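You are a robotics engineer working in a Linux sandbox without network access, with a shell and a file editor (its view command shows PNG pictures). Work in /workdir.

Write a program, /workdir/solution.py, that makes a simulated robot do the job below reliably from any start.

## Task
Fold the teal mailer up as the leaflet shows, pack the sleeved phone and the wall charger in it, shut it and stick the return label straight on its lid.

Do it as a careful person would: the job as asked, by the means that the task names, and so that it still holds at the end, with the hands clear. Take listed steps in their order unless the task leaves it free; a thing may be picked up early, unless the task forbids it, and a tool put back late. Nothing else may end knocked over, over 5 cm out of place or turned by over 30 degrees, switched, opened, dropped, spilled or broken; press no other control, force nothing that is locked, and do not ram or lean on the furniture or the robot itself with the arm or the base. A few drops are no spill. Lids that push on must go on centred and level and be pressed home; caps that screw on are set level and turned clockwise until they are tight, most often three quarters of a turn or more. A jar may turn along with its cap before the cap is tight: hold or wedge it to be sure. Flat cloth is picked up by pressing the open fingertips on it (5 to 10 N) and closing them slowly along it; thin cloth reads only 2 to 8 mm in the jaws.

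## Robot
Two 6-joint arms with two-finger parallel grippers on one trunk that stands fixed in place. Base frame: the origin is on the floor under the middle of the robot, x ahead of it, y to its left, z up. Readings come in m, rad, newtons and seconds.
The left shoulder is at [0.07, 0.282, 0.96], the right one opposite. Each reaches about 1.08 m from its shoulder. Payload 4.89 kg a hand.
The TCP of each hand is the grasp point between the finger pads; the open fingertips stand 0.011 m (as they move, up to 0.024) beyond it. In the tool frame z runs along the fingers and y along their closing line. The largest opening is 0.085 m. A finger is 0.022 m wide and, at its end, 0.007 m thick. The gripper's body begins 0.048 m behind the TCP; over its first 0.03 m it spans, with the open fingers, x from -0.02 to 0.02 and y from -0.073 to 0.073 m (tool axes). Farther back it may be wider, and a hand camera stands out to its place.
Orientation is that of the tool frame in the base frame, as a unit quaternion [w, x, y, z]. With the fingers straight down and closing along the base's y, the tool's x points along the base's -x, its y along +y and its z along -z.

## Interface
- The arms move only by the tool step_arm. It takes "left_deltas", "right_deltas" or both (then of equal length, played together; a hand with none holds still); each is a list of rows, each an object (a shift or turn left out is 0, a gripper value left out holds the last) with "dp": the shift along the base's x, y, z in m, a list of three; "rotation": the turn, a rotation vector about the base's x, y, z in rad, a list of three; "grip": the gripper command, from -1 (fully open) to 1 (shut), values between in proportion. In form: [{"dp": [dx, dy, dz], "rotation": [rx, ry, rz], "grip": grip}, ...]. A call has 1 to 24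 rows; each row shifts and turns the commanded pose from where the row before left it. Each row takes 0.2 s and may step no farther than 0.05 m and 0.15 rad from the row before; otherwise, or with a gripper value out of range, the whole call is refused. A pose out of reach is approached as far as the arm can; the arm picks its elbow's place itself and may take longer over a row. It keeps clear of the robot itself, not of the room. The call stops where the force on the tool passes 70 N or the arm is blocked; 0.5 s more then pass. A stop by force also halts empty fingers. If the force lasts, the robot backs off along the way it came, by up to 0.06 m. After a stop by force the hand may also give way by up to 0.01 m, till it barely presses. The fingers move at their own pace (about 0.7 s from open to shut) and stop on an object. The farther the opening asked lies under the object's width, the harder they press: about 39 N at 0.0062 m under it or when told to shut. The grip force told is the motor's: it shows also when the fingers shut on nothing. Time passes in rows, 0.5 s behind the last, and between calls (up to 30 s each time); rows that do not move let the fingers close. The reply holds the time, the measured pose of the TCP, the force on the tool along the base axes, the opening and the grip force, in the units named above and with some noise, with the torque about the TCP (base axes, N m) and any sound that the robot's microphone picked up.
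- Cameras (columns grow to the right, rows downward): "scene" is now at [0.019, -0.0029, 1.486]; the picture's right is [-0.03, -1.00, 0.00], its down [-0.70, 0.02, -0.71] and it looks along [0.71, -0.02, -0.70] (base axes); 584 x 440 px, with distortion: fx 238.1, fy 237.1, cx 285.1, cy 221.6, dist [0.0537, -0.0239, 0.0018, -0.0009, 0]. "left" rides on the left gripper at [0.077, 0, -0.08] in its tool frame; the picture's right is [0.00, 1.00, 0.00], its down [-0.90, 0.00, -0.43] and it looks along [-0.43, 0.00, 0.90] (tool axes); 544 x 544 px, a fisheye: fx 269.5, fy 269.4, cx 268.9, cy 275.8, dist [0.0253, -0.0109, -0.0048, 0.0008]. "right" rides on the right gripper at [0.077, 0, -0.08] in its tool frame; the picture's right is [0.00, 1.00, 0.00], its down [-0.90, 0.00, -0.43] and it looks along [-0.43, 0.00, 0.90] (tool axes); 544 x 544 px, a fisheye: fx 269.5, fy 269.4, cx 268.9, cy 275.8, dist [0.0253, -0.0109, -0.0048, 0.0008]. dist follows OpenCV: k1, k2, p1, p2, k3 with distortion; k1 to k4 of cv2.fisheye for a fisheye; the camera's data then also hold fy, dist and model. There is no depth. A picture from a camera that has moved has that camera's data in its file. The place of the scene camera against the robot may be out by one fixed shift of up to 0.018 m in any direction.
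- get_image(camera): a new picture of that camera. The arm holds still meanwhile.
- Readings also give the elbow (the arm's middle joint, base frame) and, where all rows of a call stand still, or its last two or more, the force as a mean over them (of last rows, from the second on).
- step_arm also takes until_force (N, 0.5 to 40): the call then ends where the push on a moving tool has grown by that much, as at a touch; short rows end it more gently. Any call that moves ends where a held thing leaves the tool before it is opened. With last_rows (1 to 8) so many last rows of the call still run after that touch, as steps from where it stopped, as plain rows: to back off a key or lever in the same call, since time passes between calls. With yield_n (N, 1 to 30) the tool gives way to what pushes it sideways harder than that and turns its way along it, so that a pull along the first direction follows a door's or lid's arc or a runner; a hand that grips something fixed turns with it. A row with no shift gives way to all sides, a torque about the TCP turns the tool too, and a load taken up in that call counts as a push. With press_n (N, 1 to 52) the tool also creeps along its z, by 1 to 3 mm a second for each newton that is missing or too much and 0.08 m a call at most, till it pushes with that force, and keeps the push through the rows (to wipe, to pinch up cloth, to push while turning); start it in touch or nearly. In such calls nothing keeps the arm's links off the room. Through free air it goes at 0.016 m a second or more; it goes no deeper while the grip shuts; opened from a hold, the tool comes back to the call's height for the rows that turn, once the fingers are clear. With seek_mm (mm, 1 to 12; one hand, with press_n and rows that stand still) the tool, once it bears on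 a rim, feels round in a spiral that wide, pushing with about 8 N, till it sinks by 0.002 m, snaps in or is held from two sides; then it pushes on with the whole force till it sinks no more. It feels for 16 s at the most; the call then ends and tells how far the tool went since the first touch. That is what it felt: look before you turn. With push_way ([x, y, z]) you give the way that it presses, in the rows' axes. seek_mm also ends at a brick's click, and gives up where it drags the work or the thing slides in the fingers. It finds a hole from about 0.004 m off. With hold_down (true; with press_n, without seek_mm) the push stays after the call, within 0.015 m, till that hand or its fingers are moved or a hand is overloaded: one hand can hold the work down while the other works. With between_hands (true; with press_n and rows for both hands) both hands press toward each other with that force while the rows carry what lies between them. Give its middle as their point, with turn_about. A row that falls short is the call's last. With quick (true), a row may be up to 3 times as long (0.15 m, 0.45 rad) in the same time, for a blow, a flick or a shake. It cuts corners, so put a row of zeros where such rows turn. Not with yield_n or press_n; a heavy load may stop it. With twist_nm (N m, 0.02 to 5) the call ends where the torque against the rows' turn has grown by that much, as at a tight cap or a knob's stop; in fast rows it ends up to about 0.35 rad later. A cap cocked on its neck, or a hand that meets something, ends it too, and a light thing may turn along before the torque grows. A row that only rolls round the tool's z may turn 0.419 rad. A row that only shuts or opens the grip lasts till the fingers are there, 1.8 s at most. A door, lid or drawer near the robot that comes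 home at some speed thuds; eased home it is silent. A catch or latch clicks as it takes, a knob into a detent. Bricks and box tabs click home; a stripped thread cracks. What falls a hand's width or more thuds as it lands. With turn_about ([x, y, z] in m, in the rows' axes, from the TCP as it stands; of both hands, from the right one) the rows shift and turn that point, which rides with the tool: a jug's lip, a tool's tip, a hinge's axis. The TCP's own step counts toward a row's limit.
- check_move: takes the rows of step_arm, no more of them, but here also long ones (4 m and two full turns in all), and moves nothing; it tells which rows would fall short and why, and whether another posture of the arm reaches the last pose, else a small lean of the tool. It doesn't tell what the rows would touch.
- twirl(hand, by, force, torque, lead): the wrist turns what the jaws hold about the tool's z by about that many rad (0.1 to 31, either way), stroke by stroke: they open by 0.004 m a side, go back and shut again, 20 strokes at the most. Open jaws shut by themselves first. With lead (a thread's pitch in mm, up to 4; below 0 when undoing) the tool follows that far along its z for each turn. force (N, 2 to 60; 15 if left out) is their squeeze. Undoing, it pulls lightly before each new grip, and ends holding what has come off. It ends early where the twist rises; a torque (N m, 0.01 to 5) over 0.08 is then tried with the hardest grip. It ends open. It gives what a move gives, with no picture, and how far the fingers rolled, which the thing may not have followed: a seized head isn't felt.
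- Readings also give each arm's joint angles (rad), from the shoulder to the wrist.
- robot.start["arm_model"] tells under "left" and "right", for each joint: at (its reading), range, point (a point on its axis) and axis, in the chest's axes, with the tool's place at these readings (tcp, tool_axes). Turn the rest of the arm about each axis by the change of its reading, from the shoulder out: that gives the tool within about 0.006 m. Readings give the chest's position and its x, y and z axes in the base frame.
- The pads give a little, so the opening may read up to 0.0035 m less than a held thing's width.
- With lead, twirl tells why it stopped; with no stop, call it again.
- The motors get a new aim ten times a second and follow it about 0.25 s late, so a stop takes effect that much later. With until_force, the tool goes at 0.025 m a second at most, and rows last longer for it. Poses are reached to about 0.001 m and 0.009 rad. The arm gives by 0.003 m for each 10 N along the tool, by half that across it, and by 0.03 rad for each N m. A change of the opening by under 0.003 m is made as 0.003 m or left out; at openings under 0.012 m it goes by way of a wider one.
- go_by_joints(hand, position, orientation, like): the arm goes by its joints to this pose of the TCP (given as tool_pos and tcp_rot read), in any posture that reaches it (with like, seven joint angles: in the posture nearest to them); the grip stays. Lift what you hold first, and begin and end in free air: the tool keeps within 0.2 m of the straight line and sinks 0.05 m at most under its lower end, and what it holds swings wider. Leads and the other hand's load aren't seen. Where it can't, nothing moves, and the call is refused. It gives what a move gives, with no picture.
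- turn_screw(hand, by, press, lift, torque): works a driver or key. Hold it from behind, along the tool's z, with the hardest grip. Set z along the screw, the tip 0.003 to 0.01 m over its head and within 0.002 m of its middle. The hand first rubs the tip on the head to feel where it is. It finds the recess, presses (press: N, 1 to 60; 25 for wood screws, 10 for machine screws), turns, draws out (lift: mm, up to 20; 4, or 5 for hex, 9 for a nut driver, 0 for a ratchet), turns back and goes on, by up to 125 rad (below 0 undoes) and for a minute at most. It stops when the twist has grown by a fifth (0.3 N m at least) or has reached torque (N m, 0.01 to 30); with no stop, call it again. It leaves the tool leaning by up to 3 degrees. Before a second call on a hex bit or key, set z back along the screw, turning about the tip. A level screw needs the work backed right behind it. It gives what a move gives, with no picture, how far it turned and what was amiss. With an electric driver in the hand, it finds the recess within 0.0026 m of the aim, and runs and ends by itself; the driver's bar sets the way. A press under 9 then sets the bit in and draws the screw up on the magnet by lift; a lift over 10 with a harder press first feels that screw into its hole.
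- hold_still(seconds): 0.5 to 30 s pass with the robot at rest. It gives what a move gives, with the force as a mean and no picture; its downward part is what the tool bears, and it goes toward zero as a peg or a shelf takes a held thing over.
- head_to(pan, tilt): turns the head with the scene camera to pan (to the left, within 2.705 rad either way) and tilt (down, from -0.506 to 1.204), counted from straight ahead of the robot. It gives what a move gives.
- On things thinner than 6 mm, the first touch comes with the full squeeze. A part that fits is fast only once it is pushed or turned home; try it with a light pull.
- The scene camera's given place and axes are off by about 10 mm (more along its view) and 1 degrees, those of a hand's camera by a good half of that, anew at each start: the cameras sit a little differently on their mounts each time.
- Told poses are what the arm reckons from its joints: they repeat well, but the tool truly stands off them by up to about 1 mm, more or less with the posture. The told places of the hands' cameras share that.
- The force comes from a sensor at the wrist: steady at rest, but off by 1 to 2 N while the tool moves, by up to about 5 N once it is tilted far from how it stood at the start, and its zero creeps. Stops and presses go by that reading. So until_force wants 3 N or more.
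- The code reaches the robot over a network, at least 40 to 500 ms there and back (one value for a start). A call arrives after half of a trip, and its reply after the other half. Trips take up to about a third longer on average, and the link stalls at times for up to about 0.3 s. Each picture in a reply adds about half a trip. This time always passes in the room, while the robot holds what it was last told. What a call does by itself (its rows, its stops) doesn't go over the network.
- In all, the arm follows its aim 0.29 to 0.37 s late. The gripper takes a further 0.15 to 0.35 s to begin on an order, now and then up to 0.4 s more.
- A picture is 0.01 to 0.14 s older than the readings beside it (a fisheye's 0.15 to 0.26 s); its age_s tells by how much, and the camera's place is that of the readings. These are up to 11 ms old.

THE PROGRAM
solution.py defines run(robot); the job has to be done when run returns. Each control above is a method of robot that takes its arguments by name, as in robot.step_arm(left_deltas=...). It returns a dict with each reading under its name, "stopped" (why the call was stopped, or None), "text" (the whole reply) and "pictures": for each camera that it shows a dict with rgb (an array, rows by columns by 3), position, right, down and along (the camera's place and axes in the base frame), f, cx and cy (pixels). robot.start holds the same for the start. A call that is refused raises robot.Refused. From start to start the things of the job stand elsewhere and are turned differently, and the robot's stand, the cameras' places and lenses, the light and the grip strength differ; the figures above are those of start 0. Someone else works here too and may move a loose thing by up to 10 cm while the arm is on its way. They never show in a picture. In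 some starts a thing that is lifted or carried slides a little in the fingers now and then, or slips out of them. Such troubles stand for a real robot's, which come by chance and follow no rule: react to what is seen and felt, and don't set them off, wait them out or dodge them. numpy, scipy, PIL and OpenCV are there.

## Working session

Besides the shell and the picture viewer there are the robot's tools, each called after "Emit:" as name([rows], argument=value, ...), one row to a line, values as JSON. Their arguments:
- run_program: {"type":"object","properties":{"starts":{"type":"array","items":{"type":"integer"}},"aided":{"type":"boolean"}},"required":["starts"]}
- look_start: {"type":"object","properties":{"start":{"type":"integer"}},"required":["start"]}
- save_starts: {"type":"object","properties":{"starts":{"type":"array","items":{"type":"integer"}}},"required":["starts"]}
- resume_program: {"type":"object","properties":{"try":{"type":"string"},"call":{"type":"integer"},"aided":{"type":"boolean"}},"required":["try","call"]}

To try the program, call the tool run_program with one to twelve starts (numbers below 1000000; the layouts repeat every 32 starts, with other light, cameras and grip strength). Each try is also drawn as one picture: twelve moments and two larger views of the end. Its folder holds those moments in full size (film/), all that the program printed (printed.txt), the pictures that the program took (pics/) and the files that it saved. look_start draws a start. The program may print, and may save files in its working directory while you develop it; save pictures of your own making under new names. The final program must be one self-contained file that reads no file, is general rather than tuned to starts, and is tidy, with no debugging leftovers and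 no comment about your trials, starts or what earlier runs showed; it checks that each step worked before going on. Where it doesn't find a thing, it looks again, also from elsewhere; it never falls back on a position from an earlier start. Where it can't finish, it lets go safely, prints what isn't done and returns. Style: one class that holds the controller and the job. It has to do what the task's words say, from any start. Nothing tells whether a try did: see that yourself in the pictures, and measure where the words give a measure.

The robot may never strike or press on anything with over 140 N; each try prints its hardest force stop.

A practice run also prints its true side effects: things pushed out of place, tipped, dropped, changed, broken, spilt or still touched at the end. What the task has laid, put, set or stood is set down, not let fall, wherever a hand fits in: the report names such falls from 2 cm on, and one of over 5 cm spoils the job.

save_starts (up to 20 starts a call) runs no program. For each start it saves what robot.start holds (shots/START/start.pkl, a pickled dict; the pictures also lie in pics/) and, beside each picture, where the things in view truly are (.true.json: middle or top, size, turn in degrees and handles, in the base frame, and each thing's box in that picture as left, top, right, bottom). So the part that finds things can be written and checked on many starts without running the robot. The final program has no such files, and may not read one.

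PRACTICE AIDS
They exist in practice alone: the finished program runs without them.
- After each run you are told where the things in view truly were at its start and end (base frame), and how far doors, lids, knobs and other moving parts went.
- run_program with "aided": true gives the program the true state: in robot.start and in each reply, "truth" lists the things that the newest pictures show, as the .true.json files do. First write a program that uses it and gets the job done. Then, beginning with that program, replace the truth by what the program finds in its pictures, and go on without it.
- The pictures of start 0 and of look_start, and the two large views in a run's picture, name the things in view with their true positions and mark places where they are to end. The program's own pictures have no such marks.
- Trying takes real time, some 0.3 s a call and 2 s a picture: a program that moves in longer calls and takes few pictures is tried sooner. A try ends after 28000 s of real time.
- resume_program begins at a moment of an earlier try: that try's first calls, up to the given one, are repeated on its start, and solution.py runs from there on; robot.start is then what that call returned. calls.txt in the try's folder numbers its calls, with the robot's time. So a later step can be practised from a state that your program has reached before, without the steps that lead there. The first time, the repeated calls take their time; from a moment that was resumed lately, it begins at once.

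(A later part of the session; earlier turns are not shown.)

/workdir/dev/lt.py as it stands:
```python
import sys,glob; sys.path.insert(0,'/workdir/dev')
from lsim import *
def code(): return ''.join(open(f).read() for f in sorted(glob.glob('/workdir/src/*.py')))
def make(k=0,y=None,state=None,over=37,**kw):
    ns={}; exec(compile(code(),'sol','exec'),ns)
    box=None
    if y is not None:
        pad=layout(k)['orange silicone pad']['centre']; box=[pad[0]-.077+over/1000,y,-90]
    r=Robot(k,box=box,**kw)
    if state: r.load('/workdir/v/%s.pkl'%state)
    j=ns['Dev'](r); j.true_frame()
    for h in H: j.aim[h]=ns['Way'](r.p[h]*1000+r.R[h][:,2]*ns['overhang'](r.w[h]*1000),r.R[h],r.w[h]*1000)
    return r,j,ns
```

```bash
cd /workdir; cat src/e_fold.py
```

```text
    # ------------------------------------------------------------------ folding

    def touching(self, point, normal, rot, **rest):
        """The waypoint at which the shut fingertips touch a face at `point`, from the side `normal`."""
        normal = np.asarray(normal, float)
        stand_off = 11.0 * abs(rot[:, 0] @ normal) + 7.3 * abs(rot[:, 1] @ normal)
        return self.at(np.asarray(point, float) + stand_off * normal, rot, **rest)

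    def behind(self, hinge, outward, angle, reach, rot, **rest):
        """The fingertips on the outer face of a panel that is folded up by `angle` about a level crease."""
        outward = np.asarray(outward, float)
        normal = sin(angle) * outward - cos(angle) * Z
        point = np.asarray(hinge, float) + reach * (cos(angle) * outward + sin(angle) * Z) + CARD / 2 * normal
        return self.touching(point, normal, rot, **rest)

    def press_path(self, spot, along, camera, sink=12.0):
        """The path on which a hand comes down to hold the card against the table."""
        rot = tool(along, camera)
        tip = self.touching([*spot, CARD], Z, rot).tip
        rot = self.axes @ rot
        return [Way(tip + 90 * Z - 40 * rot[:, 2], rot, SHUT), Way(tip + 10 * Z), Way(tip - sink * Z, speed=50)]

    def hold_base(self, hand):
        s = SIDE[hand]
        return self.press_path([s * 20, 5], [-s * 0.3, 0.26, -1], [s, -1, 0], 14)

    def hold_far(self, hand):
        """The hand comes in under the lid and holds the base beyond the reach of the front wall."""
        s = SIDE[hand]
        press = self.press_path([s * 22, 24], [-s * 0.45, 0.17, -1], [s * 0.2, -1, 0], 15)
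        return [self.at([s * 150, -30, 100], gap=SHUT)._replace(rot=press[0].rot), self.at([s * 22, -20, 40])] + press[1:]

    def hold_near(self, hand):
        """The hand holds the base with its knuckles in front of the wings."""
        s = SIDE[hand]
        return self.press_path([s * 4, -6], [-s * 0.22, 0.2, -1], -Y, 14)

    def hold_rim(self, hand):
        """The hand presses on the outer edge of a side wall, clear of the lid."""
        s = SIDE[hand]
        rot, tip = tool([-s * 0.3, 0, -1], s * X), np.array([s * 93.0, 5, 60.0])
        return [self.at(tip + [s * 25, 0, 60], rot, SHUT), self.at(tip + 10 * Z), self.at(tip - 13 * Z, speed=50)]

    def lift_off(self, hand):
        tip, rot = self.aim[hand][:2]
        return [Way(tip + 18 * Z, speed=80), Way(tip + 100 * Z - 40 * rot[:, 2])]

    def stand_clear(self, expected=()):
        """Both hands go aside and look at the mailer."""
        self.move({hand: self.lift_off(hand) * (hand == self.holder) + [self.aside(hand)] for hand in HANDS})
        self.holder = None
        return self.find_mailer(expected or {crease: self.angles[crease] for crease in ('lid',) if crease in self.angles})

    def step_back(self, expected):
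        """The hand that has folded something goes aside and looks at what has become of it."""
        hand = OTHER[self.holder]
        self.go(hand, [self.aside(hand)])
        self.find_mailer(expected)

    def hold(self, hand, approach=None):
        """This hand takes over holding the mailer down."""
        if self.holder != hand:
            self.stand_clear()
            self.go(hand, (approach or self.hold_base)(hand))
            self.holder = hand

    def slide_to(self, x, y):
        """The holding hand slides the mailer over the table."""
        tip, shift = self.measured(self.holder).tip - 7 * Z, [x, y, TABLE] - self.origin
        self.go(self.holder, [Way(tip), Way(tip + shift + 2 * unit(shift))], 60)
        self.origin = self.origin + shift
        self.stand_clear()

    def edge(self, x):
        """Where the table's front edge runs under the mailer, at this x."""
        return (self.table_front - self.origin[0] - x * self.axes[0, 0]) / self.axes[0, 1]

    def fold_back_wall(self):
        """The left hand tips the blank over the table's edge, so that the right one gets under the lid."""
        if self.holder or self.angles:
            self.stand_clear({'back': 50.0})
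        if self.angles.get('back', 0.0) < 20 and not self.lay_ready():
            return False
        steep, low = (tool([0, cos(pitch), -sin(pitch)], -Y) for pitch in (55, 32))
        edge = self.edge(0)

        def tipping(angle):
            return self.touching([-20, edge - 75 * cos(angle), CARD - 75 * sin(angle)], Z, steep)

        def under_lid(angle, x=104.0, roll=-90.0, reach=112.0):
            t = min(angle, 90) / 90
            rot = tool([-cos(20 + 12 * t), 0.25 * (1 - t), -sin(20 + 12 * t)], [0, sin(roll * t), cos(roll * t)])
            return self.behind([x, 52.5, 1.5], Y, angle, reach, rot)

        self.move({'left': [tipping(-40)._replace(gap=SHUT), tipping(-8)],
                   'right': [self.at([190, 150, 130], None, SHUT)._replace(rot=under_lid(16).rot), under_lid(16, 165)]})
        self.go('left', [tipping(19)], 50)
        self.say('tipped')
        self.go('right', [under_lid(16)], 150)
        self.say('under')
        hold = self.touching([25, edge + 19, CARD], Z, low)
        self.go('left', [tipping(-12)._replace(speed=60), Way(hold.tip + 30 * Z, hold.rot), Way(hold.tip - 16 * Z, speed=50)])
        self.say('held')
        self.go('right', [under_lid(a) for a in [*span(16, 136, 12), *span(136, 55, 27)]], 130)
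        self.say('raised')

        def on_wall(angle, x=-20.0, reach=48.0):
            rot = tool([-cos(62), 0, -sin(62)], [-0.5, 0.85, 0.2])
            return self.behind([x, 52.5, 1.5], Y, angle, reach - max(angle - 135, 0) / 6, rot)

        onto = [under_lid(a, 92, 70, 175 - 0.65 * a) for a in span(30, 124, 19)]
        onto += [on_wall(124, 75, 94), on_wall(126, 20, 80), on_wall(126)]
        self.move({'left': [Way(hold.tip + 25 * Z, speed=80), self.at([-90, -40, 70])]
                   + self.press_path([-182, 20], [0.33, 0.1, -1], -Y, 16),
                   'right': [under_lid(45, 165), under_lid(45, 165, 70, 143)]})
        self.holder, self.angles['back'] = 'left', 50.0
        self.say('held')
        self.go('right', onto, 130)
        self.say('on wall')
        self.go('right', [on_wall(a) for a in span(126, 166, 10)] + [self.at([-20, 16, 5]), Way(wait=2.0)], 50)
        self.say('over')
        self.go('right', [on_wall(a) for a in span(166, 126, 20)] + onto[:0:-1] + [under_lid(68, 170, 70, 130)], 150)
        self.angles.update({'left back ear': -20.0, 'right back ear': -20.0})
        self.step_back({'back': 83.0})
        return self.angles['back'] > 62

    def fold_front_wall(self):
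        """A finger of the left hand gets under the overhanging front wall and bends it over."""
        def under_wall(angle):
            pitch = np.interp(angle, [0, 60, 130, 170], [48, 41, 41, 56])
            x, reach = np.interp(angle, [60, 130], [-35, -20]), 46 - max(angle - 135, 0) / 6
            return self.behind([x, -52.5, 1.5], -Y, angle, reach, tool([0.15 * min(angle, 60) / 60, cos(pitch), -sin(pitch)], -Y))

        self.hold('right', self.hold_far)
        self.go('left', [self.at([-35, -126, 50], tool([0, cos(55), -sin(55)], -Y), SHUT), self.at([-35, -126, -26])])
        self.say('held')
        self.go('left', [self.at([-35, -97, -26])] + [under_wall(a) for a in span(0, 166, 12)]
                + [self.at([-20, -13, 6]), Way(wait=2.0)], 70)
        self.say('over')
        self.go('left', [under_wall(a) for a in span(166, 80, 25)] + [self.at([-60, -110, 70])], 150)
        self.angles.update({'left front ear': -38.0, 'right front ear': -38.0})
        self.step_back({'front': 88.0})
        return self.angles['front'] > 62

    def fold_ears(self, hand):
        """One finger sweeps the back ear and then the front ear round, past square."""
        self.hold(OTHER[hand])
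        s = SIDE[hand]
        finger = tool([-s * cos(35), 0, -sin(35)], -Y)
        path = [self.at([s * 200, -60, 110], finger, SHUT)]
        for end in (1, -1):
            def behind_ear(angle, height=18.0):
                reach, behind = 34.0, 1.5 + 11 * abs(cos(angle)) + 4 * abs(sin(angle))
                return self.at([s * (84.7 + reach * cos(angle) + behind * sin(angle)),
                                end * (53.5 - reach * sin(angle) + behind * cos(angle)), height])
            path += [self.at([s * 160, end * 112, 40]), self.at([s * 104, end * 112, 18])]
            path += [behind_ear(a)._replace(speed=70) for a in span(-42, 164, 21)] + [Way(wait=2.0)]
            self.go(hand, path)
            self.say('over')
            path = [behind_ear(a)._replace(speed=120) for a in span(164, 80, 30)] + [self.at([s * 150, end * 20, 50])]
        self.go(hand, path)
        ears = hand + ' front ear', hand + ' back ear'
        self.step_back({'front': 82.0, 'back': 77.0, ears[0]: 90.0, ears[1]: 86.0})
        return all(self.angles[ear] > 58 for ear in ears)

    def raise_side_wall(self, hand):
        """A finger gets under the overhanging end of a side wall, raises it and bends it over the ears."""
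        s = SIDE[hand]
        self.hold(OTHER[hand])
        if not -24 < self.edge(s * 195) < 10:
            self.slide_to(self.origin[0] + self.edge(s * 195) + 14, self.origin[1])
            self.hold(OTHER[hand])

        def finger(pitch, swing):
            return tool([-s * cos(pitch) * cos(swing), cos(pitch) * sin(swing), -sin(pitch)], [-s * 0.3, -1, 0.6 * cos(pitch)])

        y = min(self.edge(s * 195) - 20, -32)

        def under_wall(angle):
            rot = finger(np.interp(angle, [0, 90], [30, 42]), np.interp(angle, [0, 90], [35, 20]))
            return self.behind([s * 88, np.interp(angle, [12, 40], [y, -8]), 1.5], s * X, angle, 102, rot)

        def over_ears(angle):
            rot = finger(np.interp(angle, [90, 225], [42, 68]), 20)
            return self.behind([s * 86, -8, 60], s * X, angle, 42, rot)

        start = under_wall(0)
        self.go(hand, [self.at([s * 235, y - 12, 70], None, SHUT)._replace(rot=start.rot), self.at([s * 235, y - 12, -24])])
        self.say('ready')
        self.go(hand, [self.at([s * 192, y, -24])] + [under_wall(a) for a in span(0, 90, 10)], 90)
        self.say('up')
        self.go(hand, [over_ears(a) for a in span(90, 204, 15)] + [Way(wait=2.5)], 70)
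        self.say('over')
        self.go(hand, [over_ears(a) for a in span(204, 150, 27)] + [self.at([s * 110, -8, 135]), self.at([s * 190, -20, 130])], 150)
        self.clicks = 0
        self.step_back({hand + ' outer': 50.0, hand + ' top': 60.0, hand + ' inner': 15.0})
        return self.angles[hand + ' outer'] > 28

    def stand_walls_up(self):
        """The right hand sets the front and back wall upright: leaning, their ears stand too high."""
        self.hold('left')
        side, front = tool([-cos(32), 0, -sin(32)], -Y), tool([-0.5, 0.42, -0.75], -Y)
        self.go('right', [self.at([200, 110, 130], side, SHUT), self.behind([175, 52.5, 1.5], Y, 62, 125, side)]
                + [self.behind([106, 52.5, 1.5], Y, a, 125, side) for a in (62, 76, 92)], 150)
        self.say('back up')
        self.go('right', [self.behind([106, 52.5, 1.5], Y, 80, 125, side), self.at([200, 85, 130]), self.at([190, -110, 110]),
                          self.behind([30, -52.5, 1.5], -Y, 55, 50, front)]
                + [self.behind([30, -52.5, 1.5], -Y, a, 50, front, speed=60) for a in (75, 93)])
        self.say('front up')
        self.go('right', [self.at([40, -100, 60]), self.at([190, -90, 120])])
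        self.step_back({'front': 89.0, 'back': 84.0})
        return self.angles['front'] > 81 and self.angles['back'] > 76

    def lock_side_wall(self, hand):
        """One finger holds the outer wall up from outside; the other turns the inner wall down to it."""
        s = SIDE[hand]

        def jaws(outside, inside):
            across = np.subtract(outside, inside)
            gap = np.linalg.norm(across)
            along = np.array([s * across[1], 0, -across[0]]) / gap
            x, z = np.add(outside, inside) / 2
            return self.at([s * x, -3, z], tool(along * cos(15) + Y * sin(15), -Y), gap)

        def rolling(angle):
            # Pushed near its foot, and slightly upward, the inner wall rides over the floor to the slots.
            reach = np.interp(angle, [190, 240, 270], [37, 51, 40])
            inside = np.array([82 + reach * cos(angle) - 1.5 * sin(angle), 61 + reach * sin(angle) + 1.5 * cos(angle)])
            return jaws([90.0, min(43, inside[1])], inside)

        def nearing(x, z):
            return jaws([x + 35, z - 52], [x, z])

        self.hold(OTHER[hand])
        self.go(hand, [nearing(175, 100), nearing(145, 87), nearing(85, 90)._replace(speed=90), rolling(128)._replace(speed=70)])
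        self.say('raised')
        self.go(hand, [rolling(a) for a in span(128, 240, 10)], 45)
        self.say('half')
        self.go(hand, [rolling(a) for a in span(240, 264, 6)] + [rolling(270)._replace(gap=8, wait=0.6)], 25)
        self.say('shut')
        self.go(hand, [self.at([s * 85, -3, 6])], 25)
        self.say('clicked')
        self.grip(hand, 18)
        self.go(hand, [self.at([s * 85, -15, 75], speed=100), Way(gap=SHUT, wait=0.6), self.at([s * 83, -3, 69]),
                       self.at([s * 83, -3, 50], speed=30), Way(wait=0.2)])
        self.say('pressed')
        self.go(hand, [self.at([s * 85, -10, 100])])
        self.angles.update({'front': 90.0, 'back': 89.0, hand + ' front ear': 90.0, hand + ' back ear': 90.0,
                            hand + ' top': 92.0, hand + ' inner': 87.0})
        self.step_back({hand + ' outer': 90.0})
        return self.clicks > 0 and self.angles[hand + ' outer'] > 78

    def on_lid(self, lid, x, length):
        """The point of the lid's middle plane this far from its hinge, with the lid `lid` above level."""
        return np.array([x, 53.5 - length * cos(lid), 60.0 + length * sin(lid)])

    def fold_flap(self):
        """The right hand takes the flap loosely by its end, and folds it while it bends the lid back."""
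        def fork(lid, flap, reach=27.0, gap=6.0):
            outward = np.array([0, -cos(lid - flap), sin(lid - flap)])
            return self.at(self.on_lid(lid, 38, 101) + reach * outward, tool(-outward, X), gap)

        self.hold('left')
        lid, found = self.lid_angle(), self.angles.get('flap', 0.0)
        flap = max(found, lid - 100)
        start = fork(lid, found, gap=70)._replace(rot=fork(lid, flap).rot)
        self.go('right', [start._replace(tip=start.tip - 70 * start.rot[:, 2]), start._replace(speed=120)])
        self.grip('right', 6)
        self.say('forked')
        self.go('right', [fork(lid + t * (158 - lid), flap + t * (118 - flap)) for t in span(0, 1, 0.1)] + [Way(wait=0.6)], 120)
        self.say('flap over')
        self.go('right', [fork(158 - t * 32, 118 - t * 58) for t in span(0, 1, 0.25)]
                + [fork(126, 60, gap=24)._replace(wait=0.4), fork(126, 60, 80, 24)], 120)
        self.step_back({'lid': -26.0, 'flap': 42.0})
        return self.angles['flap'] > 20

    def fold_wing(self, hand):
        """One finger sweeps a wing round till it lies on the lid, and bends the lid back with it."""
        self.hold(OTHER[hand], self.hold_near)
        s, rest = SIDE[hand], self.lid_angle()
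        bend, free = max(142.0, rest + 12), 113.0

        def behind_wing(angle, lid):
            swing, reach = np.interp(angle, [0, 70, 170], [-13, 0, 80]), np.interp(angle, [0, 60, 180], [42, 40, 36])
            lean = np.interp(angle, [20, 130], [min(lid, 97), min(lid, 112)])
            up, ahead = np.array([0, -cos(lean), sin(lean)]), np.array([0, -sin(lean), -cos(lean)])
            rot = tool(-s * cos(swing) * X - sin(swing) * ahead - 0.7 * up, -up)
            ahead = np.array([0, -sin(lid), -cos(lid)])
            point = self.on_lid(lid, s * 77, 54) + reach * (s * cos(angle) * X + sin(angle) * ahead)
            point = point + CARD / 2 * (s * sin(angle) * X - cos(angle) * ahead)
            return self.at(point + 11 * rot[:, 0] - 6.5 * (cos(swing) * ahead - s * sin(swing) * X), rot, SHUT)

        first = behind_wing(-28, rest)
        self.go(hand, [Way(first.tip + self.axes @ [s * 75, -50, 70], first.rot, SHUT), Way(first.tip + self.axes @ [s * 45, 5, 15]), first])
        self.say('behind')
        self.go(hand, [behind_wing(a, rest) for a in span(-28, 175, 15)]
                + [behind_wing(175, lid) for lid in span(rest, bend, 15)] + [Way(wait=1.4)], 70)
        self.say('wing over')
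        self.go(hand, [behind_wing(175, (bend + 2 * free) / 3)] + [behind_wing(a, free) for a in span(175, 75, 25)]
                + [Way(behind_wing(75, free).tip + self.axes @ [s * 50, -25, 30])], 130)
        self.stand_clear({'lid': -28.0, hand + ' wing': 95.0})
        return self.angles[hand + ' wing'] > 82

    def draw_in(self):
        """The right hand slides the mailer wholly onto the table, and well into the reach of the left one."""
        x, points = self.table_front + 68, self.obstacles()
        y = np.clip(420 - np.sqrt(880.0 ** 2 - (x - 60) ** 2), self.origin[1], self.origin[1] + 90)
        while y > self.origin[1] and distance_to(rectangle(x - 55, x + 110, y - 90, y + 90), points).min() < 50:
            y -= 5
        self.hold('right', self.hold_near)
        self.slide_to(x, y)
        return self.origin[0] > self.table_front + 52
```

```bash
cd /workdir; cat src/f_pack.py src/g_label.py src/z_dev.py
```

```text
    # ------------------------------------------------------------------ packing

    def mailer_parts(self):
        """The tray and, while it is open, the lid, as things in the way."""
        parts = [([0, 0, 62], [180, 110, 62])] + [([0, 85, 200], [162, 90, 200])] * int(self.lid_angle() > 30)
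        return [Thing(self.world(top), self.pose()[2], np.array(size, float)) for top, size in parts]

    def others(self, name):
        return [thing for other, thing in self.things.items() if other != name] + (self.mailer_parts() if self.angles else [])

    def margin(self, ways, name):
        """How much room the left hand has at these waypoints, or how much reach is left if that is less."""
        points = np.array([hand_points(way) for way in ways])
        x, _, z = points.reshape(-1, 3).T
        room = min(*(distance_to_thing(thing, points.reshape(-1, 3)) for thing in self.others(name)),
                   points[:, 12:, 2].min() - TABLE, (self.table_front + DEPTH + 0.3 * (z - TABLE) - x).min())
        angles, stretch = zip(*(posture('left', way.tip - overhang(way.gap) * way.rot[:, 2], way.rot) for way in ways))
        return min(room - 5, 600 * (0.985 - max(stretch)), 150 - np.abs(angles)[:, 3].max())

    def plan_grip(self, name, thing):
        """The grip across a thing with the most room and the least lean: its margin, its waypoint and its heading."""
        plans, width, phone = [], thing.size[1], name == 'phone'
        for heading in (thing.yaw, thing.yaw + 180):
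            ahead = turn(Z, heading)[:, 0]
            for lean, spare in grid((14, 22, 30) if phone else (0, 12, 24, 32), (24, 14)):
                tip = np.array([*thing.top[:2], TABLE + 4 + 11 * sin(lean)]) - 42 * phone * ahead
                rot, gap = tool(sin(lean) * ahead - cos(lean) * Z, -ahead), width + spare
                way = Way(tip - (overhang(width) - overhang(gap)) * rot[:, 2], rot, gap)
                margin = self.margin([way._replace(tip=way.tip + rise * Z) for rise in (0, 20, 40)], name)
                roll = posture('left', way.tip, rot)[0][3]
                plans.append((min(margin, 8) + 0.15 * spare - 0.05 * lean - 0.01 * abs(roll), margin, way, heading))
        return max(plans, key=lambda plan: plan[0])[1:]

    def plan_slide(self, name):
        """The shortest slide by a fingertip that brings a thing to where it can be gripped, if there is one."""
        thing, others = self.things[name], self.others(name)

        def room(shift):
            return min(distance_to_thing(other, lifted(footprint(thing) + shift[:2], TABLE)) for other in others)

        shifts = grid(np.arange(-200, 61, 20), np.arange(-140, 141, 20), [0])
        for shift in shifts[np.argsort(np.linalg.norm(shifts, axis=1))][1:]:
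            x, y, _ = thing.top + shift - [self.table_front, self.table_right, 0]
            if not (70 < x < DEPTH - 60 and 150 < y < 680) \
                    or min(room(t * shift) for t in span(0, 1, 0.15)) < min(10, room(0 * shift) - 1) \
                    or self.plan_grip(name, thing._replace(top=thing.top + shift))[0] < 12:
                continue
            for lean, heading, roll in grid((15, 30, 42, 52), (0, -35, 35), (0, 50, -50, 90, -90, 130, -130)):
                rot = turn(Z, heading) @ turn(Y, -lean) @ turn(Z, roll) @ tool(-Z, -X)
                tip = thing.top + (11 * abs(rot[2, 0]) + 7.3 * abs(rot[2, 1])) * Z
                if self.margin([Way(tip + t * shift, rot, SHUT) for t in (0, 0.3, 0.6, 1)], name) > 4:
                    return Way(tip, rot, SHUT), shift
        return None

    def slide(self, name, way, shift):
        self.go('left', [way._replace(tip=way.tip + 70 * Z - 30 * way.rot[:, 2]), Way(way.tip + 15 * Z)])
        if self.go('left', [Way(way.tip - 6 * Z)], touch=4):
            tip = self.measured('left').tip - 4 * Z
            self.say('on it')
            self.go('left', [Way(tip), Way(tip + shift)], 60)
            self.say('slid')
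            self.things[name] = self.things[name]._replace(top=self.things[name].top + shift)
        self.go('left', self.lift_off('left'))

    def approach(self, name):
        """Brings the left hand over a thing, following it if it has been moved; gives the grip and its heading."""
        slides = 0
        for _ in range(8):
            thing = self.things[name]
            margin, way, heading = self.plan_grip(name, thing)
            self.say('grip %s margin %.0f lean %.0f gap %.0f' % (name, margin, np.degrees(np.arccos(-way.rot[2, 2])), way.gap))
            slide = margin < 0 and slides < 3 and self.plan_slide(name)
            if slide:
                slides += 1
                self.slide(name, *slide)
                self.refind(name)
                continue
            self.go('left', [way._replace(tip=way.tip + 55 * Z - 65 * way.rot[:, 2])])
            if not self.spot(name, self.look('left'), thing.top):
                self.refind(name)
                if not same_place(thing, self.things[name]):
                    continue
                self.go('left', [way._replace(tip=way.tip + 55 * Z - 65 * way.rot[:, 2])])
            if same_place(thing, self.things[name]):
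                return self.plan_grip(name, self.things[name])[1:]
        raise Failed(f'the {name} does not keep its place')

    def still_held(self):
        return self.carrying is not None and self.gap('left') > self.things[self.carrying[0]].size[1] - 7

    def put_back(self):
        """Sets the carried thing down where it was taken from."""
        taken, tip = self.carrying[1], self.aim['left'].tip
        self.go('left', [Way([*tip[:2], max(tip[2], TABLE + 115)]), Way(taken.tip + 100 * Z, taken.rot), Way(taken.tip + 20 * Z)], 150)
        self.go('left', [Way(taken.tip)], touch=4)

    def carry(self, path, speed):
        """Moves the left hand, and makes sure that it still holds what it has picked up."""
        self.go('left', path, speed)
        if not self.still_held():
            raise Failed(f'the {self.carrying[0]} has slipped out of the fingers')

    def is_packed(self, name):
        """Looks whether a thing lies in the tray."""
        floor = TABLE + CARD + (name == 'charger') * LOOKS['phone'][0].size[2]
        x, y, _ = self.origin
        views = self.stand_clear()
        for again in (False, True):
            if again:
                self.go('left', [self.at(*viewing([0, 0, 20], [0.1, 0.25, -1], -Y, 330)[:3])])
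                views = self.look('left')
            pose, found = max((search_thing(views, look, (x - 30, x + 31, y - 50, y + 51), floor=floor) for look in LOOKS[name]),
                              key=lambda result: result[1])
            self.saw(name, found, views, pose)
            if found > 0.4:
                del self.things[name]
                return True
        return False

    def pack(self, name):
        """The left hand lays the phone on the floor of the tray, or the charger on the phone."""
        if name in self.find_things(*self.things, needed=name):
            if name not in self.let_go:
                return self.is_packed(name)
            del self.things[name]
            return True
        way, heading = self.approach(name)
        thing = self.things[name]
        width = thing.size[1]
        self.go('left', [way._replace(tip=way.tip + 45 * Z), Way(way.tip + (thing.size[2] + 6) * Z)], 150)
        if self.go('left', [way], touch=6):
            raise Failed(f'something is in the way of the fingers at the {name}')
        self.say('at ' + name)
        if abs(self.grip('left', width - 10) - width) > 6:
            raise Failed(f'the fingers did not get hold of the {name}')
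        self.say('gripped')
        self.carrying = name, self.aim['left']
        grasp, foot = self.aim['left'].tip, np.array([*thing.top[:2], TABLE])
        self.carry([Way(grasp + 20 * Z, speed=80), Way(grasp + 85 * Z - 15 * way.rot[:, 2])], 200)
        self.say('lifted')
        x, y, _ = self.local(self.aim['left'].tip)
        if name == 'phone':
            # The hand cannot follow it down between the walls: the far end is set on the floor first.
            lie = turn(Y, 14)
            place = np.array([62.0, 1.0, CARD]) - lie @ [63, 0, 0]
        else:
            lie, place = turn(Z, 90), np.array([0.0, 4.0, CARD + LOOKS['phone'][0].size[2]])
        change = self.axes @ lie @ turn(Z, -heading)
        self.carry([self.at([min(x, -225), y, 100]), self.at([-225, 25, 110]),
                    self.at([-200, -15, 118])._replace(rot=change @ way.rot)], 200)
        self.say('beside')
        self.find_mailer(cameras=['right'])
        tip = self.world(place) + change @ (grasp - foot)
        self.carry([Way(tip + self.axes @ [0, -22, 85]), Way(tip + self.axes @ [0, -6, 55]), Way(tip + 36 * Z)], 200)
        self.say('over the floor')
        self.go('left', [Way(tip - 3 * Z)], touch=4)
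        self.say('down')
        if self.aim['left'].tip[2] > tip[2] + 14:
            self.go('left', [Way(tip + 45 * Z)], 80)
            self.go('left', [Way(tip + self.axes @ [-10, 0, 40]), Way(tip + self.axes @ [-10, 0, -3])], touch=4)
        self.carrying, tip = None, self.aim['left'].tip
        if self.gap('left') > width - 7:
            self.let_go.add(name)
        self.grip('left', width + 5)
        self.say('let go')
        self.go('left', [Way(tip + 25 * Z, speed=80), Way(tip + self.axes @ [0, -10, 55]), Way(tip + self.axes @ [0, -30, 100]),
                         Way(tip + self.axes @ [-60, -35, 150])])
        return self.is_packed(name)

    # ------------------------------------------------------------------ shutting the lid

    def lower_lid(self):
        """A finger of the right hand gets behind the lid and creases it forward."""
        def on_back(lid, length=76.0, off=0.0):
            pitch, normal = np.interp(lid, [60, 120], [50, 30]), np.array([0, sin(lid), cos(lid)])
            point = self.on_lid(lid, 48, length) + (CARD / 2 + off) * normal
            return self.touching(point, normal, tool([-cos(pitch), 0, -sin(pitch)], -Y), gap=SHUT)

        self.hold('left', self.hold_rim)
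        lid = self.lid_angle()
        start = on_back(lid, off=28)
        self.go('right', [start._replace(tip=start.tip + self.axes @ [130, -30, 70]), Way(start.tip + self.axes @ [70, 0, 20]), start])
        self.say('behind')
        self.go('right', [on_back(a) for a in span(lid + 5, 22, 10)] + [Way(wait=1.5)], 90)
        self.say('lid down')
        self.go('right', [on_back(a) for a in span(22, 72, 20)] + [Way(on_back(72).tip + self.axes @ [90, 10, 50])], 150)
        self.angles['flap'] = min(self.angles['flap'], 60.0)
        self.step_back({'lid': 34.0})
        return self.lid_angle() < 70

    def shut_lid(self):
        """One finger of the right hand holds the lid down while the other steers the flap in; then it is pressed home."""
        def jaws(rear, front):
            across = rear - front
            return self.at((rear + front) / 2, tool([0, across[2], -across[1]], X), np.linalg.norm(across))

        def lid_spot(lid):
            return self.on_lid(lid, 0, 76) + CARD / 2 * np.array([0, sin(lid), cos(lid)])

        def astride(lid, flap):
            way = lid - flap
            return jaws(lid_spot(lid), self.on_lid(lid, 0, 101) + 35 * np.array([0, -cos(way), sin(way)])
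                        + CARD / 2 * np.array([0, sin(way), cos(way)]))

        def pressing(lid):
            return jaws(lid_spot(lid), lid_spot(lid) + [0, -54, -12])

        self.hold('left', self.hold_rim)
        above = astride(50, 57)
        self.go('right', [Way(above.tip + 50 * Z + 25 * self.axes[:, 1], self.axes @ tool(-Z, X), above.gap),
                          Way(above.tip + 25 * Z + 20 * self.axes[:, 1]), astride(44, 66)._replace(speed=70)])
        self.say('astride')
        self.go('right', [astride(a, f) for a, f in ((42, 80), (40, 95), (37, 108), (33, 120), (27, 120), (22, 118))], 40)
        self.say('entered')
        self.go('right', [jaws(lid_spot(21), lid_spot(21) + [0, -38, -18]), pressing(20)]
                + [pressing(a) for a in span(20, -6, 4)] + [Way(wait=2.0)], 40)
        self.say('shut')
        self.go('right', [Way(self.aim['right'].tip + 25 * Z, speed=50), Way(self.aim['right'].tip + 80 * Z)])
        self.angles['flap'] = 80.0
        self.stand_clear({'lid': 90.0})
        if self.lid_angle() > 7:
            return False
        self.angles.update(back=90.0, lid=91.0, flap=88.0)
        return True

    # ------------------------------------------------------------------ the label

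    def take_label(self):
        """The left hand pinches the end of the label that overhangs its block, and peels it off."""
        def pinch(y, z, pitch=31, **rest):
            ahead = turn(Z, self.things['label'].yaw)[:, 1]
            rot = tool(cos(pitch) * ahead - sin(pitch) * Z, np.cross(Z, ahead))
            return Way(self.things['label'].top + y * ahead + z * Z, rot, **rest)

        self.refind('label')
        for _ in range(4):
            label = self.things['label']
            self.go('left', [pinch(-85, 62, 36, gap=32)])
            if not self.spot('label', self.look('left'), label.top):
                self.refind('label')
            elif same_place(label, self.things['label']):
                break
        self.things['label'] = self.things['label']._replace(top=(label.top + self.things['label'].top) / 2)
        self.go('left', [pinch(-85, 62, 36, gap=32), pinch(-62, 6), pinch(-30, 2, speed=60)])
        self.say('at label')
        self.go('left', [pinch(-30, 6, gap=16, speed=20)])
        self.grip('left', 0)
        self.say('pinched')
        self.go('left', [pinch(-25, 22), pinch(-21, 37), pinch(-21, 70)], 30)
        self.say('peeled')

    def lay_label(self):
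        """The left hand lays the label on the lid, and lets go of it once the right one has pinned its far end."""
        shift = np.zeros(3)

        def pinch(y, z, pitch=30, **rest):
            about = turn(Z, -shift[2])
            return self.at(LABEL + about @ [-shift[0], y - shift[1], z], about @ tool([0, cos(pitch), -sin(pitch)], -X), **rest)

        self.take_label()
        self.move({'left': [pinch(-22, 70, speed=150)],
                   'right': [self.at(*viewing(LABEL + 50 * Z, [-0.6, -0.1, -0.8], X, 240)[:3])]})
        axes = self.axes
        views = self.find_mailer(cameras=['right'])
        seen, found = fit_held_label(views, self.measured('left').tip, axes)
        self.saw('held label', found, views, seen)
        if found < 0.3:
            return False
        shift = (seen - np.clip(seen, -1.5, 1.5)) * (found > 0.5)
        self.go('left', [pinch(-22, 45, speed=80), pinch(-27, 25), pinch(-30, 9, 28)], 30)
        self.say('laid')
        self.go('right', [self.at(LABEL + [30, 35, 90], tool([-0.25, -0.1, -1], X)), self.at(LABEL + [0, 28, 12])])
        self.go('right', [self.at(LABEL + [0, 28, -3]), Way(wait=0.4)], 30)
        self.say('pinned')
        self.go('left', [pinch(-27, 15, 28, gap=14)._replace(wait=0.8)], 15)
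        self.go('left', [pinch(-42, 14, 28), pinch(-58, 13, 28), pinch(-90, 50, speed=100)], 25)
        self.say('out')
        self.move({'left': [self.aside('left')], 'right': [self.at(LABEL + [0, 28, 25], speed=60)]})
        return True

    def press_label(self):
        """The right hand presses the label on all over, and both hands look whether it sits straight."""
        def dab(y, z, **rest):
            return self.at(LABEL + [0, y, z], tool(-Z, -Y), 30.0, **rest)

        self.go('right', [dab(28, 25)])
        for y in (28, 0, -28):
            self.go('right', [dab(y, 15), dab(y, 4), dab(y, -6 + y / 20, speed=25), Way(wait=0.8)], 80)
            self.say('dab')
            self.go('right', [dab(y, 15)], 80)
        self.go('right', [dab(-28, 80)])
        views = self.stand_clear()
        x, y, z = self.world(LABEL)
        look = LOOKS['label'][0]
        pose, found = search_thing(views, look, (x - 30, x + 31, y - 30, y + 31), floor=z + 2 - look.size[2])
        self.saw('label', found, views, pose)
        return found > 0.5 and abs(sin(pose[2] - self.pose()[2])) < sin(10) and self.lid_angle() < 7

    # ------------------------------------------------------------------ the job

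    def persist(self, what, step, *args):
        """Repeats a step till it tells that it has worked, four times at the most."""
        for _ in range(4):
            self.say('--- ' + what)
            try:
                if step(*args):
                    return True
            except (Failed, self.robot.Refused) as trouble:
                print(f'While trying to {what}: {trouble}')
                self.retreat()
        return False

    def steps(self):
        return [('find the blank', self.survey),
                ('find the phone, the label and the charger', lambda: not self.find_things(*LOOKS)),
                ('fold the back wall up', self.fold_back_wall),
                ('fold the front wall up', self.fold_front_wall),
                ('fold the left ears in', self.fold_ears, 'left'),
                ('fold the right ears in', self.fold_ears, 'right'),
                ('raise the right wall', self.raise_side_wall, 'right'),
                ('stand the walls upright', self.stand_walls_up),
                ('lock the right wall', self.lock_side_wall, 'right'),
                ('raise the left wall', self.raise_side_wall, 'left'),
                ('lock the left wall', self.lock_side_wall, 'left'),
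                ('fold the tuck flap', self.fold_flap),
                ('fold the right wing', self.fold_wing, 'right'),
                ('fold the left wing', self.fold_wing, 'left'),
                ('draw the mailer onto the table', self.draw_in),
                ('pack the phone', self.pack, 'phone'),
                ('pack the charger', self.pack, 'charger'),
                ('lower the lid', self.lower_lid),
                ('shut the lid', self.shut_lid),
                ('lay the label on the lid', self.lay_label),
                ('press the label on straight', self.press_label)]

    def run(self):
        steps = self.steps()
        while steps and self.persist(*steps[0]):
            del steps[0]
        if steps:
            self.retreat()
            print('Not done:', '; '.join(step[0] for step in steps))
        else:
            print('The mailer is folded, packed, shut and labelled.')


SHORT={'front wall':'F','back wall':'B','lid':'Lid','tuck flap':'Tuck'}
for s_,S_ in (('left','l'),('right','r')):
    for a_,b_ in (('front ear','FE'),('back ear','BE'),('outer wall','O'),('wall top','T'),('inner wall','I'),('lid wing','W')): SHORT[s_+' '+a_]=S_+b_
np.set_printoptions(precision=1,suppress=True,linewidth=200)
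class Spy:
    def __init__(s,r): s.r=r; s.T={}; s.start=r.start; s.Refused=r.Refused; s.note(r.start); s.n=0
    def note(s,r):
        t=r.get('truth') or []
        s.T.update({x['name']:x for x in (t['things'] if isinstance(t,dict) else t)})
    def __getattr__(s,n):
        f=getattr(s.r,n)
        def g(**kw):
            r=f(**kw); s.note(r); s.n+=1
            if n!='get_image':
                extra=[l for l in r['text'].split('\n') if l and not l.startswith(('stops so','left_','right_','clock','chest','head pan','left joints','right joints'))]
                if extra: print('   >>',' | '.join(e[:170] for e in extra))
            return r
        return g
class Dev(MailerJob):
    def __init__(s,robot):
        s.raw=robot; spy=Spy(robot); s.shown={}
        if 'left_tool_pos' not in spy.start: spy.start=spy.hold_still(seconds=0.5)
        super().__init__(spy); s.T=spy.T; s.frames=[]
        for h in HANDS:
            if s.aim[h].gap<2: s.aim[h]=s.aim[h]._replace(gap=SHUT)
    def true_things(s):
        T=s.T; g=lambda n,size:Thing(np.array([*T[n]['centre'][:2],0])*1000+Z*(TABLE+size[2]),T[n]['yaw'],np.array(size,float))
        s.things={k:g(n,z) for k,n,z in (('phone','sleeved phone',(126,59,17)),('charger','wall charger',(83,36,22)),('label','return label',(60,101,52.5))) if n in T}
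        c=s.things['charger']; s.things['charger']=c._replace(top=c.top-9*turn(Z,c.yaw)[:,0])
        pad=T.get('orange silicone pad',{'centre':[.707,.423]})['centre']; s.table_front=pad[0]*1000-77; s.table_right=pad[1]*1000-800
    def tpose(s,n='teal mailer'):
        t=s.T[n]; return np.array([t['centre'][0]*1000,t['centre'][1]*1000,t['yaw']])
    def true_frame(s): s.set_pose(s.tpose())
    def true_angles(s):
        N={'front':'front wall','back':'back wall','lid':'lid','flap':'tuck flap'}
        for h in HANDS:
            for a,b in(('front ear','front ear'),('back ear','back ear'),('outer','outer wall'),('top','wall top'),('inner','inner wall'),('wing','lid wing')): N[h+' '+a]=h+' '+b
        return {k:float(s.T['teal mailer '+v]['now']) for k,v in N.items() if 'teal mailer '+v in s.T}
    def saw(s,tag,found,views,pose=None,angles={}):
        o='      saw %s q%.2f [%s]'%(tag,found,''.join(v.camera[0] for v in views))
        if 'teal mailer' in s.T:
            tp=s.tpose(); ta=s.true_angles()
            if tag in('survey','mailer'):
                p=s.pose() if pose is None else pose; o+=' err %s %.1f '%((p-tp)[:2]@flat(tp[2]),wrap(p[2]-tp[2]))+' '.join('%s %.0f(%.0f)'%(k,v,ta.get(k,0)) for k,v in angles.items())
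            if tag=='survey' and 'orange silicone pad' in s.T: pad=s.T['orange silicone pad']['centre']; o+=' front %.1f right %.1f'%(s.table_front-pad[0]*1000+77,s.table_right-pad[1]*1000+800)
            TN={'phone':('sleeved phone',-11),'charger':('wall charger',-9),'label':('return label',0)}
            if tag in TN and TN[tag][0] in s.T:
                t=s.tpose(TN[tag][0]); t[:2]+=flat(t[2])@[TN[tag][1],0]; o+=' err %s %.1f'%((pose-t)[:2]@flat(t[2]),(pose[2]-t[2]+90)%180-90)
            if tag=='held label': o+=' %s'%pose
        else: o+=' %s %s'%(pose,' '.join('%s %.0f'%kv for kv in angles.items()))
        if views is not getattr(s,'lastviews',None) and not hasattr(type(s.raw),'report'):
            import pickle,copy
            s.lastviews=views; s.shots=getattr(s,'shots',0)+1; o+=' shot%d'%s.shots
            P=[dict({k:v for k,v in w.picture.items() if k!='rgb'},camera=w.camera,png=cv2.imencode('.png',w.picture['rgb'])[1]) for w in views]
            pickle.dump(dict(tag=tag,views=P,truth=copy.deepcopy(s.T),state=s.state(),now={k:v for k,v in s.now.items() if k not in('pictures','truth')}),open('shot%02d.pkl'%s.shots,'wb'))
        print(o)
    def state(s):
        pl=lambda x:tuple(x)
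        return dict(mounts=dict(s.mounts),pose=s.pose(),angles=dict(s.angles),front=s.table_front,right=s.table_right,things={k:pl(t) for k,t in s.things.items()},holder=s.holder,aim={h:pl(w) for h,w in s.aim.items()},n=s.robot.n,let_go=set(s.let_go))
    def restore(s,d):
        s.mounts=d['mounts']; s.set_pose(d['pose']); s.angles=d['angles']; s.table_front=d['front']; s.table_right=d['right']; s.holder=d['holder']; s.let_go=d['let_go']
        s.things={k:Thing(*t) for k,t in d['things'].items()}; s.aim={h:Way(*w) for h,w in d['aim'].items()}
    def persist(s,what,*a):
        import pickle
        s.states=getattr(s,'states',{}); s.states[what]=s.state()
        if hasattr(type(s.raw),'report'): s.raw.save('/workdir/v/p_%s.pkl'%what.replace(' ','_')); pickle.dump(s.states,open('/workdir/v/states.pkl','wb'))
        else: pickle.dump(s.states,open('states.pkl','wb'))
        return super().persist(what,*a)
    def run_from(s,first,last=None):
        steps=s.steps(); names=[x[0] for x in steps]; s.steps=lambda:steps[names.index(first):names.index(last)+1 if last else None]; s.run()
    def say(s,t=''):
        s.last=t
        a={SHORT[n[12:]]:round(float(x['now'])) for n,x in s.T.items() if n[12:] in SHORT}
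        ch=' '.join(f'{k}={v}' for k,v in a.items() if abs(v-s.shown.get(k,0))>=1); s.shown.update(a)
        b=s.T.get('teal mailer'); bx=''
        if b:
            d=s.local(np.array(b['centre'])*1000); dy=wrap(b['yaw']-np.degrees(np.arctan2(s.axes[1,0],s.axes[0,0])))
            bx='box(%.0f %.0f y%.0f t%.0f)'%(d[0],d[1],dy,b['tilt'])
        for n in('sleeved phone','wall charger','return label'):
            x=s.T.get(n)
            if x:
                d=s.local(np.array(x['centre'])*1000); v=(*d,wrap(x['yaw']-s.pose()[2]),x.get('tilt',0))
                if n in s.shown and np.abs(np.array(x['centre'])*1000-s.shown[n]).max()>1.5: bx+=' %s(%.0f %.0f %.0f y%.0f t%.0f)'%(n.split()[1][:5],*v); del s.shown[n]
                s.shown.setdefault(n,np.array(x['centre'])*1000)
        hs=' '.join('%s(%.0f %.0f %.0f)F(%.0f %.0f %.0f)w%.0f'%(h[0],*s.local(s.measured(h).tip),*(s.force(h)@s.axes),s.gap(h)) for h in HANDS)
        rep=''
        if hasattr(type(s.raw),'report'): rep='\n        '+s.raw.report(); s.frames.append((t,s.raw.d.qpos.copy()))
        print('%5.1f #%d %s: %s %s %s'%(s.now['clock'],s.robot.n,t,ch,bx,hs)+rep)
```

```bash
cd /workdir; cat /tmp/w.py; echo ------; cat dev/t7.py; echo -----; cat dev/t6.py; echo ----; cat dev/build.py; echo ---; cat dev/sh.sh; ls v v/k0 runs | head -120
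```

```text
import sys; sys.path.insert(0,'/workdir/dev')
from t7 import *
SRC='''
def fold_wing(self, hand, P):
    self.hold(OTHER[hand], lambda h: self.press_path([SIDE[h] * P['hx'], 7], [-SIDE[h] * P['hl'][0], P['hl'][1], -1], -Y, 14))
    s, rest = SIDE[hand], self.lid_angle()
    def behind_wing(angle, lid):
        swing, reach = np.interp(angle, *P['swing']), np.interp(angle, *P['reach'])
        lean = min(lid, np.interp(angle, [20, 130], [97, 112]))
        up, ahead = np.array([0, -cos(lean), sin(lean)]), np.array([0, -sin(lean), -cos(lean)])
        rot = tool(-s * cos(swing) * X - sin(swing) * ahead - P['slope'] * up, -up)
        ahead = np.array([0, -sin(lid), -cos(lid)])
        point = self.on_lid(lid, s * 77, P['L']) + reach * (s * cos(angle) * X + sin(angle) * ahead)
        point = point + CARD / 2 * (s * sin(angle) * X - cos(angle) * ahead)
        return self.at(point + 11 * rot[:, 0] - 6.5 * (cos(swing) * ahead - s * sin(swing) * X), rot, SHUT)
    first = behind_wing(-36, rest)
    self.go(hand, [Way(first.tip + self.axes @ [s * 75, -50, 70], first.rot, SHUT), Way(first.tip + self.axes @ [s * 45, 5, 15]), first])
    self.say('behind')
    low=P['low'](rest); bend=P['bend']; free=P['free']
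    self.go(hand, [behind_wing(a, np.interp(a,P['lida'],[rest,low,low,P['mid']])) for a in span(-36, 175, 15)]
            + [behind_wing(175, lid) for lid in span(P['mid'], bend, 15)] + [Way(wait=1.4)], 70)
    self.say('wing over'); self.top=self.raw.angles()
    self.go(hand, [behind_wing(175, (bend + 2 * free) / 3)] + [behind_wing(a, free) for a in span(175, 75, 25)]
            + [Way(behind_wing(75, free).tip + self.axes @ [s * 50, -25, 30])], 130)
    self.stand_clear({'lid': -28.0, hand + ' wing': 95.0})
'''
def trial(P,weak,off,first='fold the tuck flap'):
    r,j,ns=start(first,weak={'Lid':weak},off=off); exec(SRC,ns); out=''
    for hand in ('right','left'):
        r.film=[]; r.film_dt=.2; r.next_film=0; p0=j.tpose()
        t=quiet(ns['fold_wing'],j,hand,P); A=r.angles(); W=hand[0]+'W'
        lid=max(np.degrees(q[r.qa[r.names.index('Lid')]]) for _,q in r.film); d=j.tpose()-p0
        out+=' | %s %3.0f/%3.0f lid %3.0f %3.0f %3.0f box %2.0f %3.0f %s'%(W,j.top[W],A[W],lid,j.top['Lid'],A['Lid'],np.hypot(*d[:2]),d[2],odd(t))
    return out
P0=dict(hx=10,hl=(.22,.34),swing=([0,70,170],[-13,0,80]),reach=([0,60,180],[42,40,36]),slope=.7,L=54,low=lambda r:r,lida=[-10,40,100,175],mid=95,bend=135,free=105)
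SC=[(1,(0,0,0)),(.7,(-2,2,0)),(.7,(2,2,0)),(1.5,(2,-2,0)),(1.5,(-2,-2,0))]
def test(name,sc=SC,**kw):
    print(name)
    for w,o in sc: print('  ',w,o[:2],trial(dict(P0,**kw),w,o),flush=True)
------
"""steps in lsim with the truth (plus an offset) in place of vision"""
from lt import *
import pickle,io,contextlib
def start(first,k=0,weak={},off=(0,0,0),edit=None,d='k0'):
    r,j,ns=make(k,state=d+'/p_'+first.replace(' ','_')); j.states=pickle.load(open('/workdir/v/%s/states.pkl'%d,'rb')); j.restore(j.states[first])
    for n,f in weak.items(): r.len[r.names.index(n)]*=f
    def fm(expected=(),cameras=None):
        j.rest(.5); p=j.tpose(); p[:2]+=ns['flat'](p[2])@off[:2]; p[2]+=off[2]; j.set_pose(p); A=j.true_angles(); j.angles.update({c:A[c] for c in [*j.angles,*expected] if c in expected or c.split()[-1] in('lid','flap','wing')})
    j.find_mailer=fm; j.persist=lambda what,step,*a:(j.say('--- '+what),step(*a))[1]; fm()
    return r,j,ns
def quiet(f,*a):
    o=io.StringIO()
    with contextlib.redirect_stdout(o):
        try: f(*a)
        except Exception as e: print('EXC',repr(e))
    return o.getvalue()
def odd(text,lim=2):
    import re
    ok=re.compile(r'\.(pad|fol)-(base|F|B|Lid|Tuck|[lr](FE|BE|O|T|I|W)|phone|charger):'); out=[]
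    for l in text.split('\n'):
        if re.match(r' *[\d.]+ #',l): last=l.split(':')[0].split(None,2)[2]
        elif l.startswith('        '):
            body,_,bad=l.strip().partition('!!'); c=[x for x in body.split() if not ok.search(x) and int(x.split(':')[1])>=lim]
            if c or bad: out.append(last+'|'+' '.join(c)+bad)
        elif l.startswith('EXC'): out.append(l)
    return '; '.join(out)
-----
from lt import *
import pickle
k=int(sys.argv[1]); first=sys.argv[2] if len(sys.argv)>2 else None; last=sys.argv[3] if len(sys.argv)>3 else None
r,j,ns=make(k,camerr=1,state=first and 'p_'+first.replace(' ','_')); r.pictures=True
if first:
    j.states=pickle.load(open('/workdir/v/states.pkl','rb')); j.restore(j.states[first]); j.run_from(first,last)
else: j.run()
----
"""build.py: solution.py = src/* + the run() body read from stdin (dev runs)"""
import sys,glob
body=sys.stdin.read()
code=''.join(open(f).read() for f in sorted(glob.glob('/workdir/src/*.py')))
open('/workdir/solution.py','w').write(code+'\n\n'+body)
compile(code+'\n\n'+body,'s','exec')
---
grep -E "saw|---|While|Not done|Error|File|line |grip |The mailer" $1 | sed -E 's/ l\(.*//' | cut -c1-170
runs:
003_start0
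004_start0
005_start0
006_start0
007_start0
008_start0
009_start0
010_start0
011_start0
012_start0
013_start0
014_start0
015_start0
016_start0
017_start0
018_start0
019_start0
020_start0
021_start0
022_start0
023_start0
023_start1
023_start15
023_start4
024_start0
024_start15
025_start2
026_start15
027_start0
027_start15
027_start7
028_start0
029_start0
030_start0
031_start0
032_start0
033_start0
034_start0
035_start0
036_start0
037_start0
038_start0
039_start0
040_start0
041_start0
042_start0
043_start1
043_start11
043_start12
043_start15
043_start2
043_start20
043_start4
043_start7
044_start34
044_start43
044_start47
044_start52
044_start59

v:
a.png
a0.png
a15.png
a7.png
b.png
body.py
e_fold_v1.py
k0
l.txt
mosaic.npy
mosaic.png
mounts.pkl
o0.txt
o1.txt
o11.txt
o15.txt
o16.txt
o2.txt
p_draw_the_mailer_onto_the_table.pkl
p_find_the_blank.pkl
p_find_the_phone,_the_label_and_the_charger.pkl
p_fold_the_back_wall_up.pkl
p_fold_the_front_wall_up.pkl
p_fold_the_left_ears_in.pkl
p_fold_the_left_wing.pkl
p_fold_the_right_ears_in.pkl
p_fold_the_right_wing.pkl
p_fold_the_tuck_flap.pkl
p_lay_the_label_on_the_lid.pkl
p_lock_the_left_wall.pkl
p_lock_the_right_wall.pkl
p_lower_the_lid.pkl
p_pack_the_charger.pkl
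p_pack_the_phone.pkl
p_raise_the_left_wall.pkl
p_raise_the_right_wall.pkl
p_shut_the_lid.pkl
p_stand_the_walls_upright.pkl
s1.pkl
s1_0.pkl
s1_11.pkl
s1_15.pkl
s1_16.pkl
s1_7.pkl
s2_0.pkl
s2_11.pkl
s2_15.pkl
s2_16.pkl
s2_7.pkl
s3.pkl
s3_0.pkl
src_v2
src_v3
src_v4
src_v5
states.pkl

v/k0:
```

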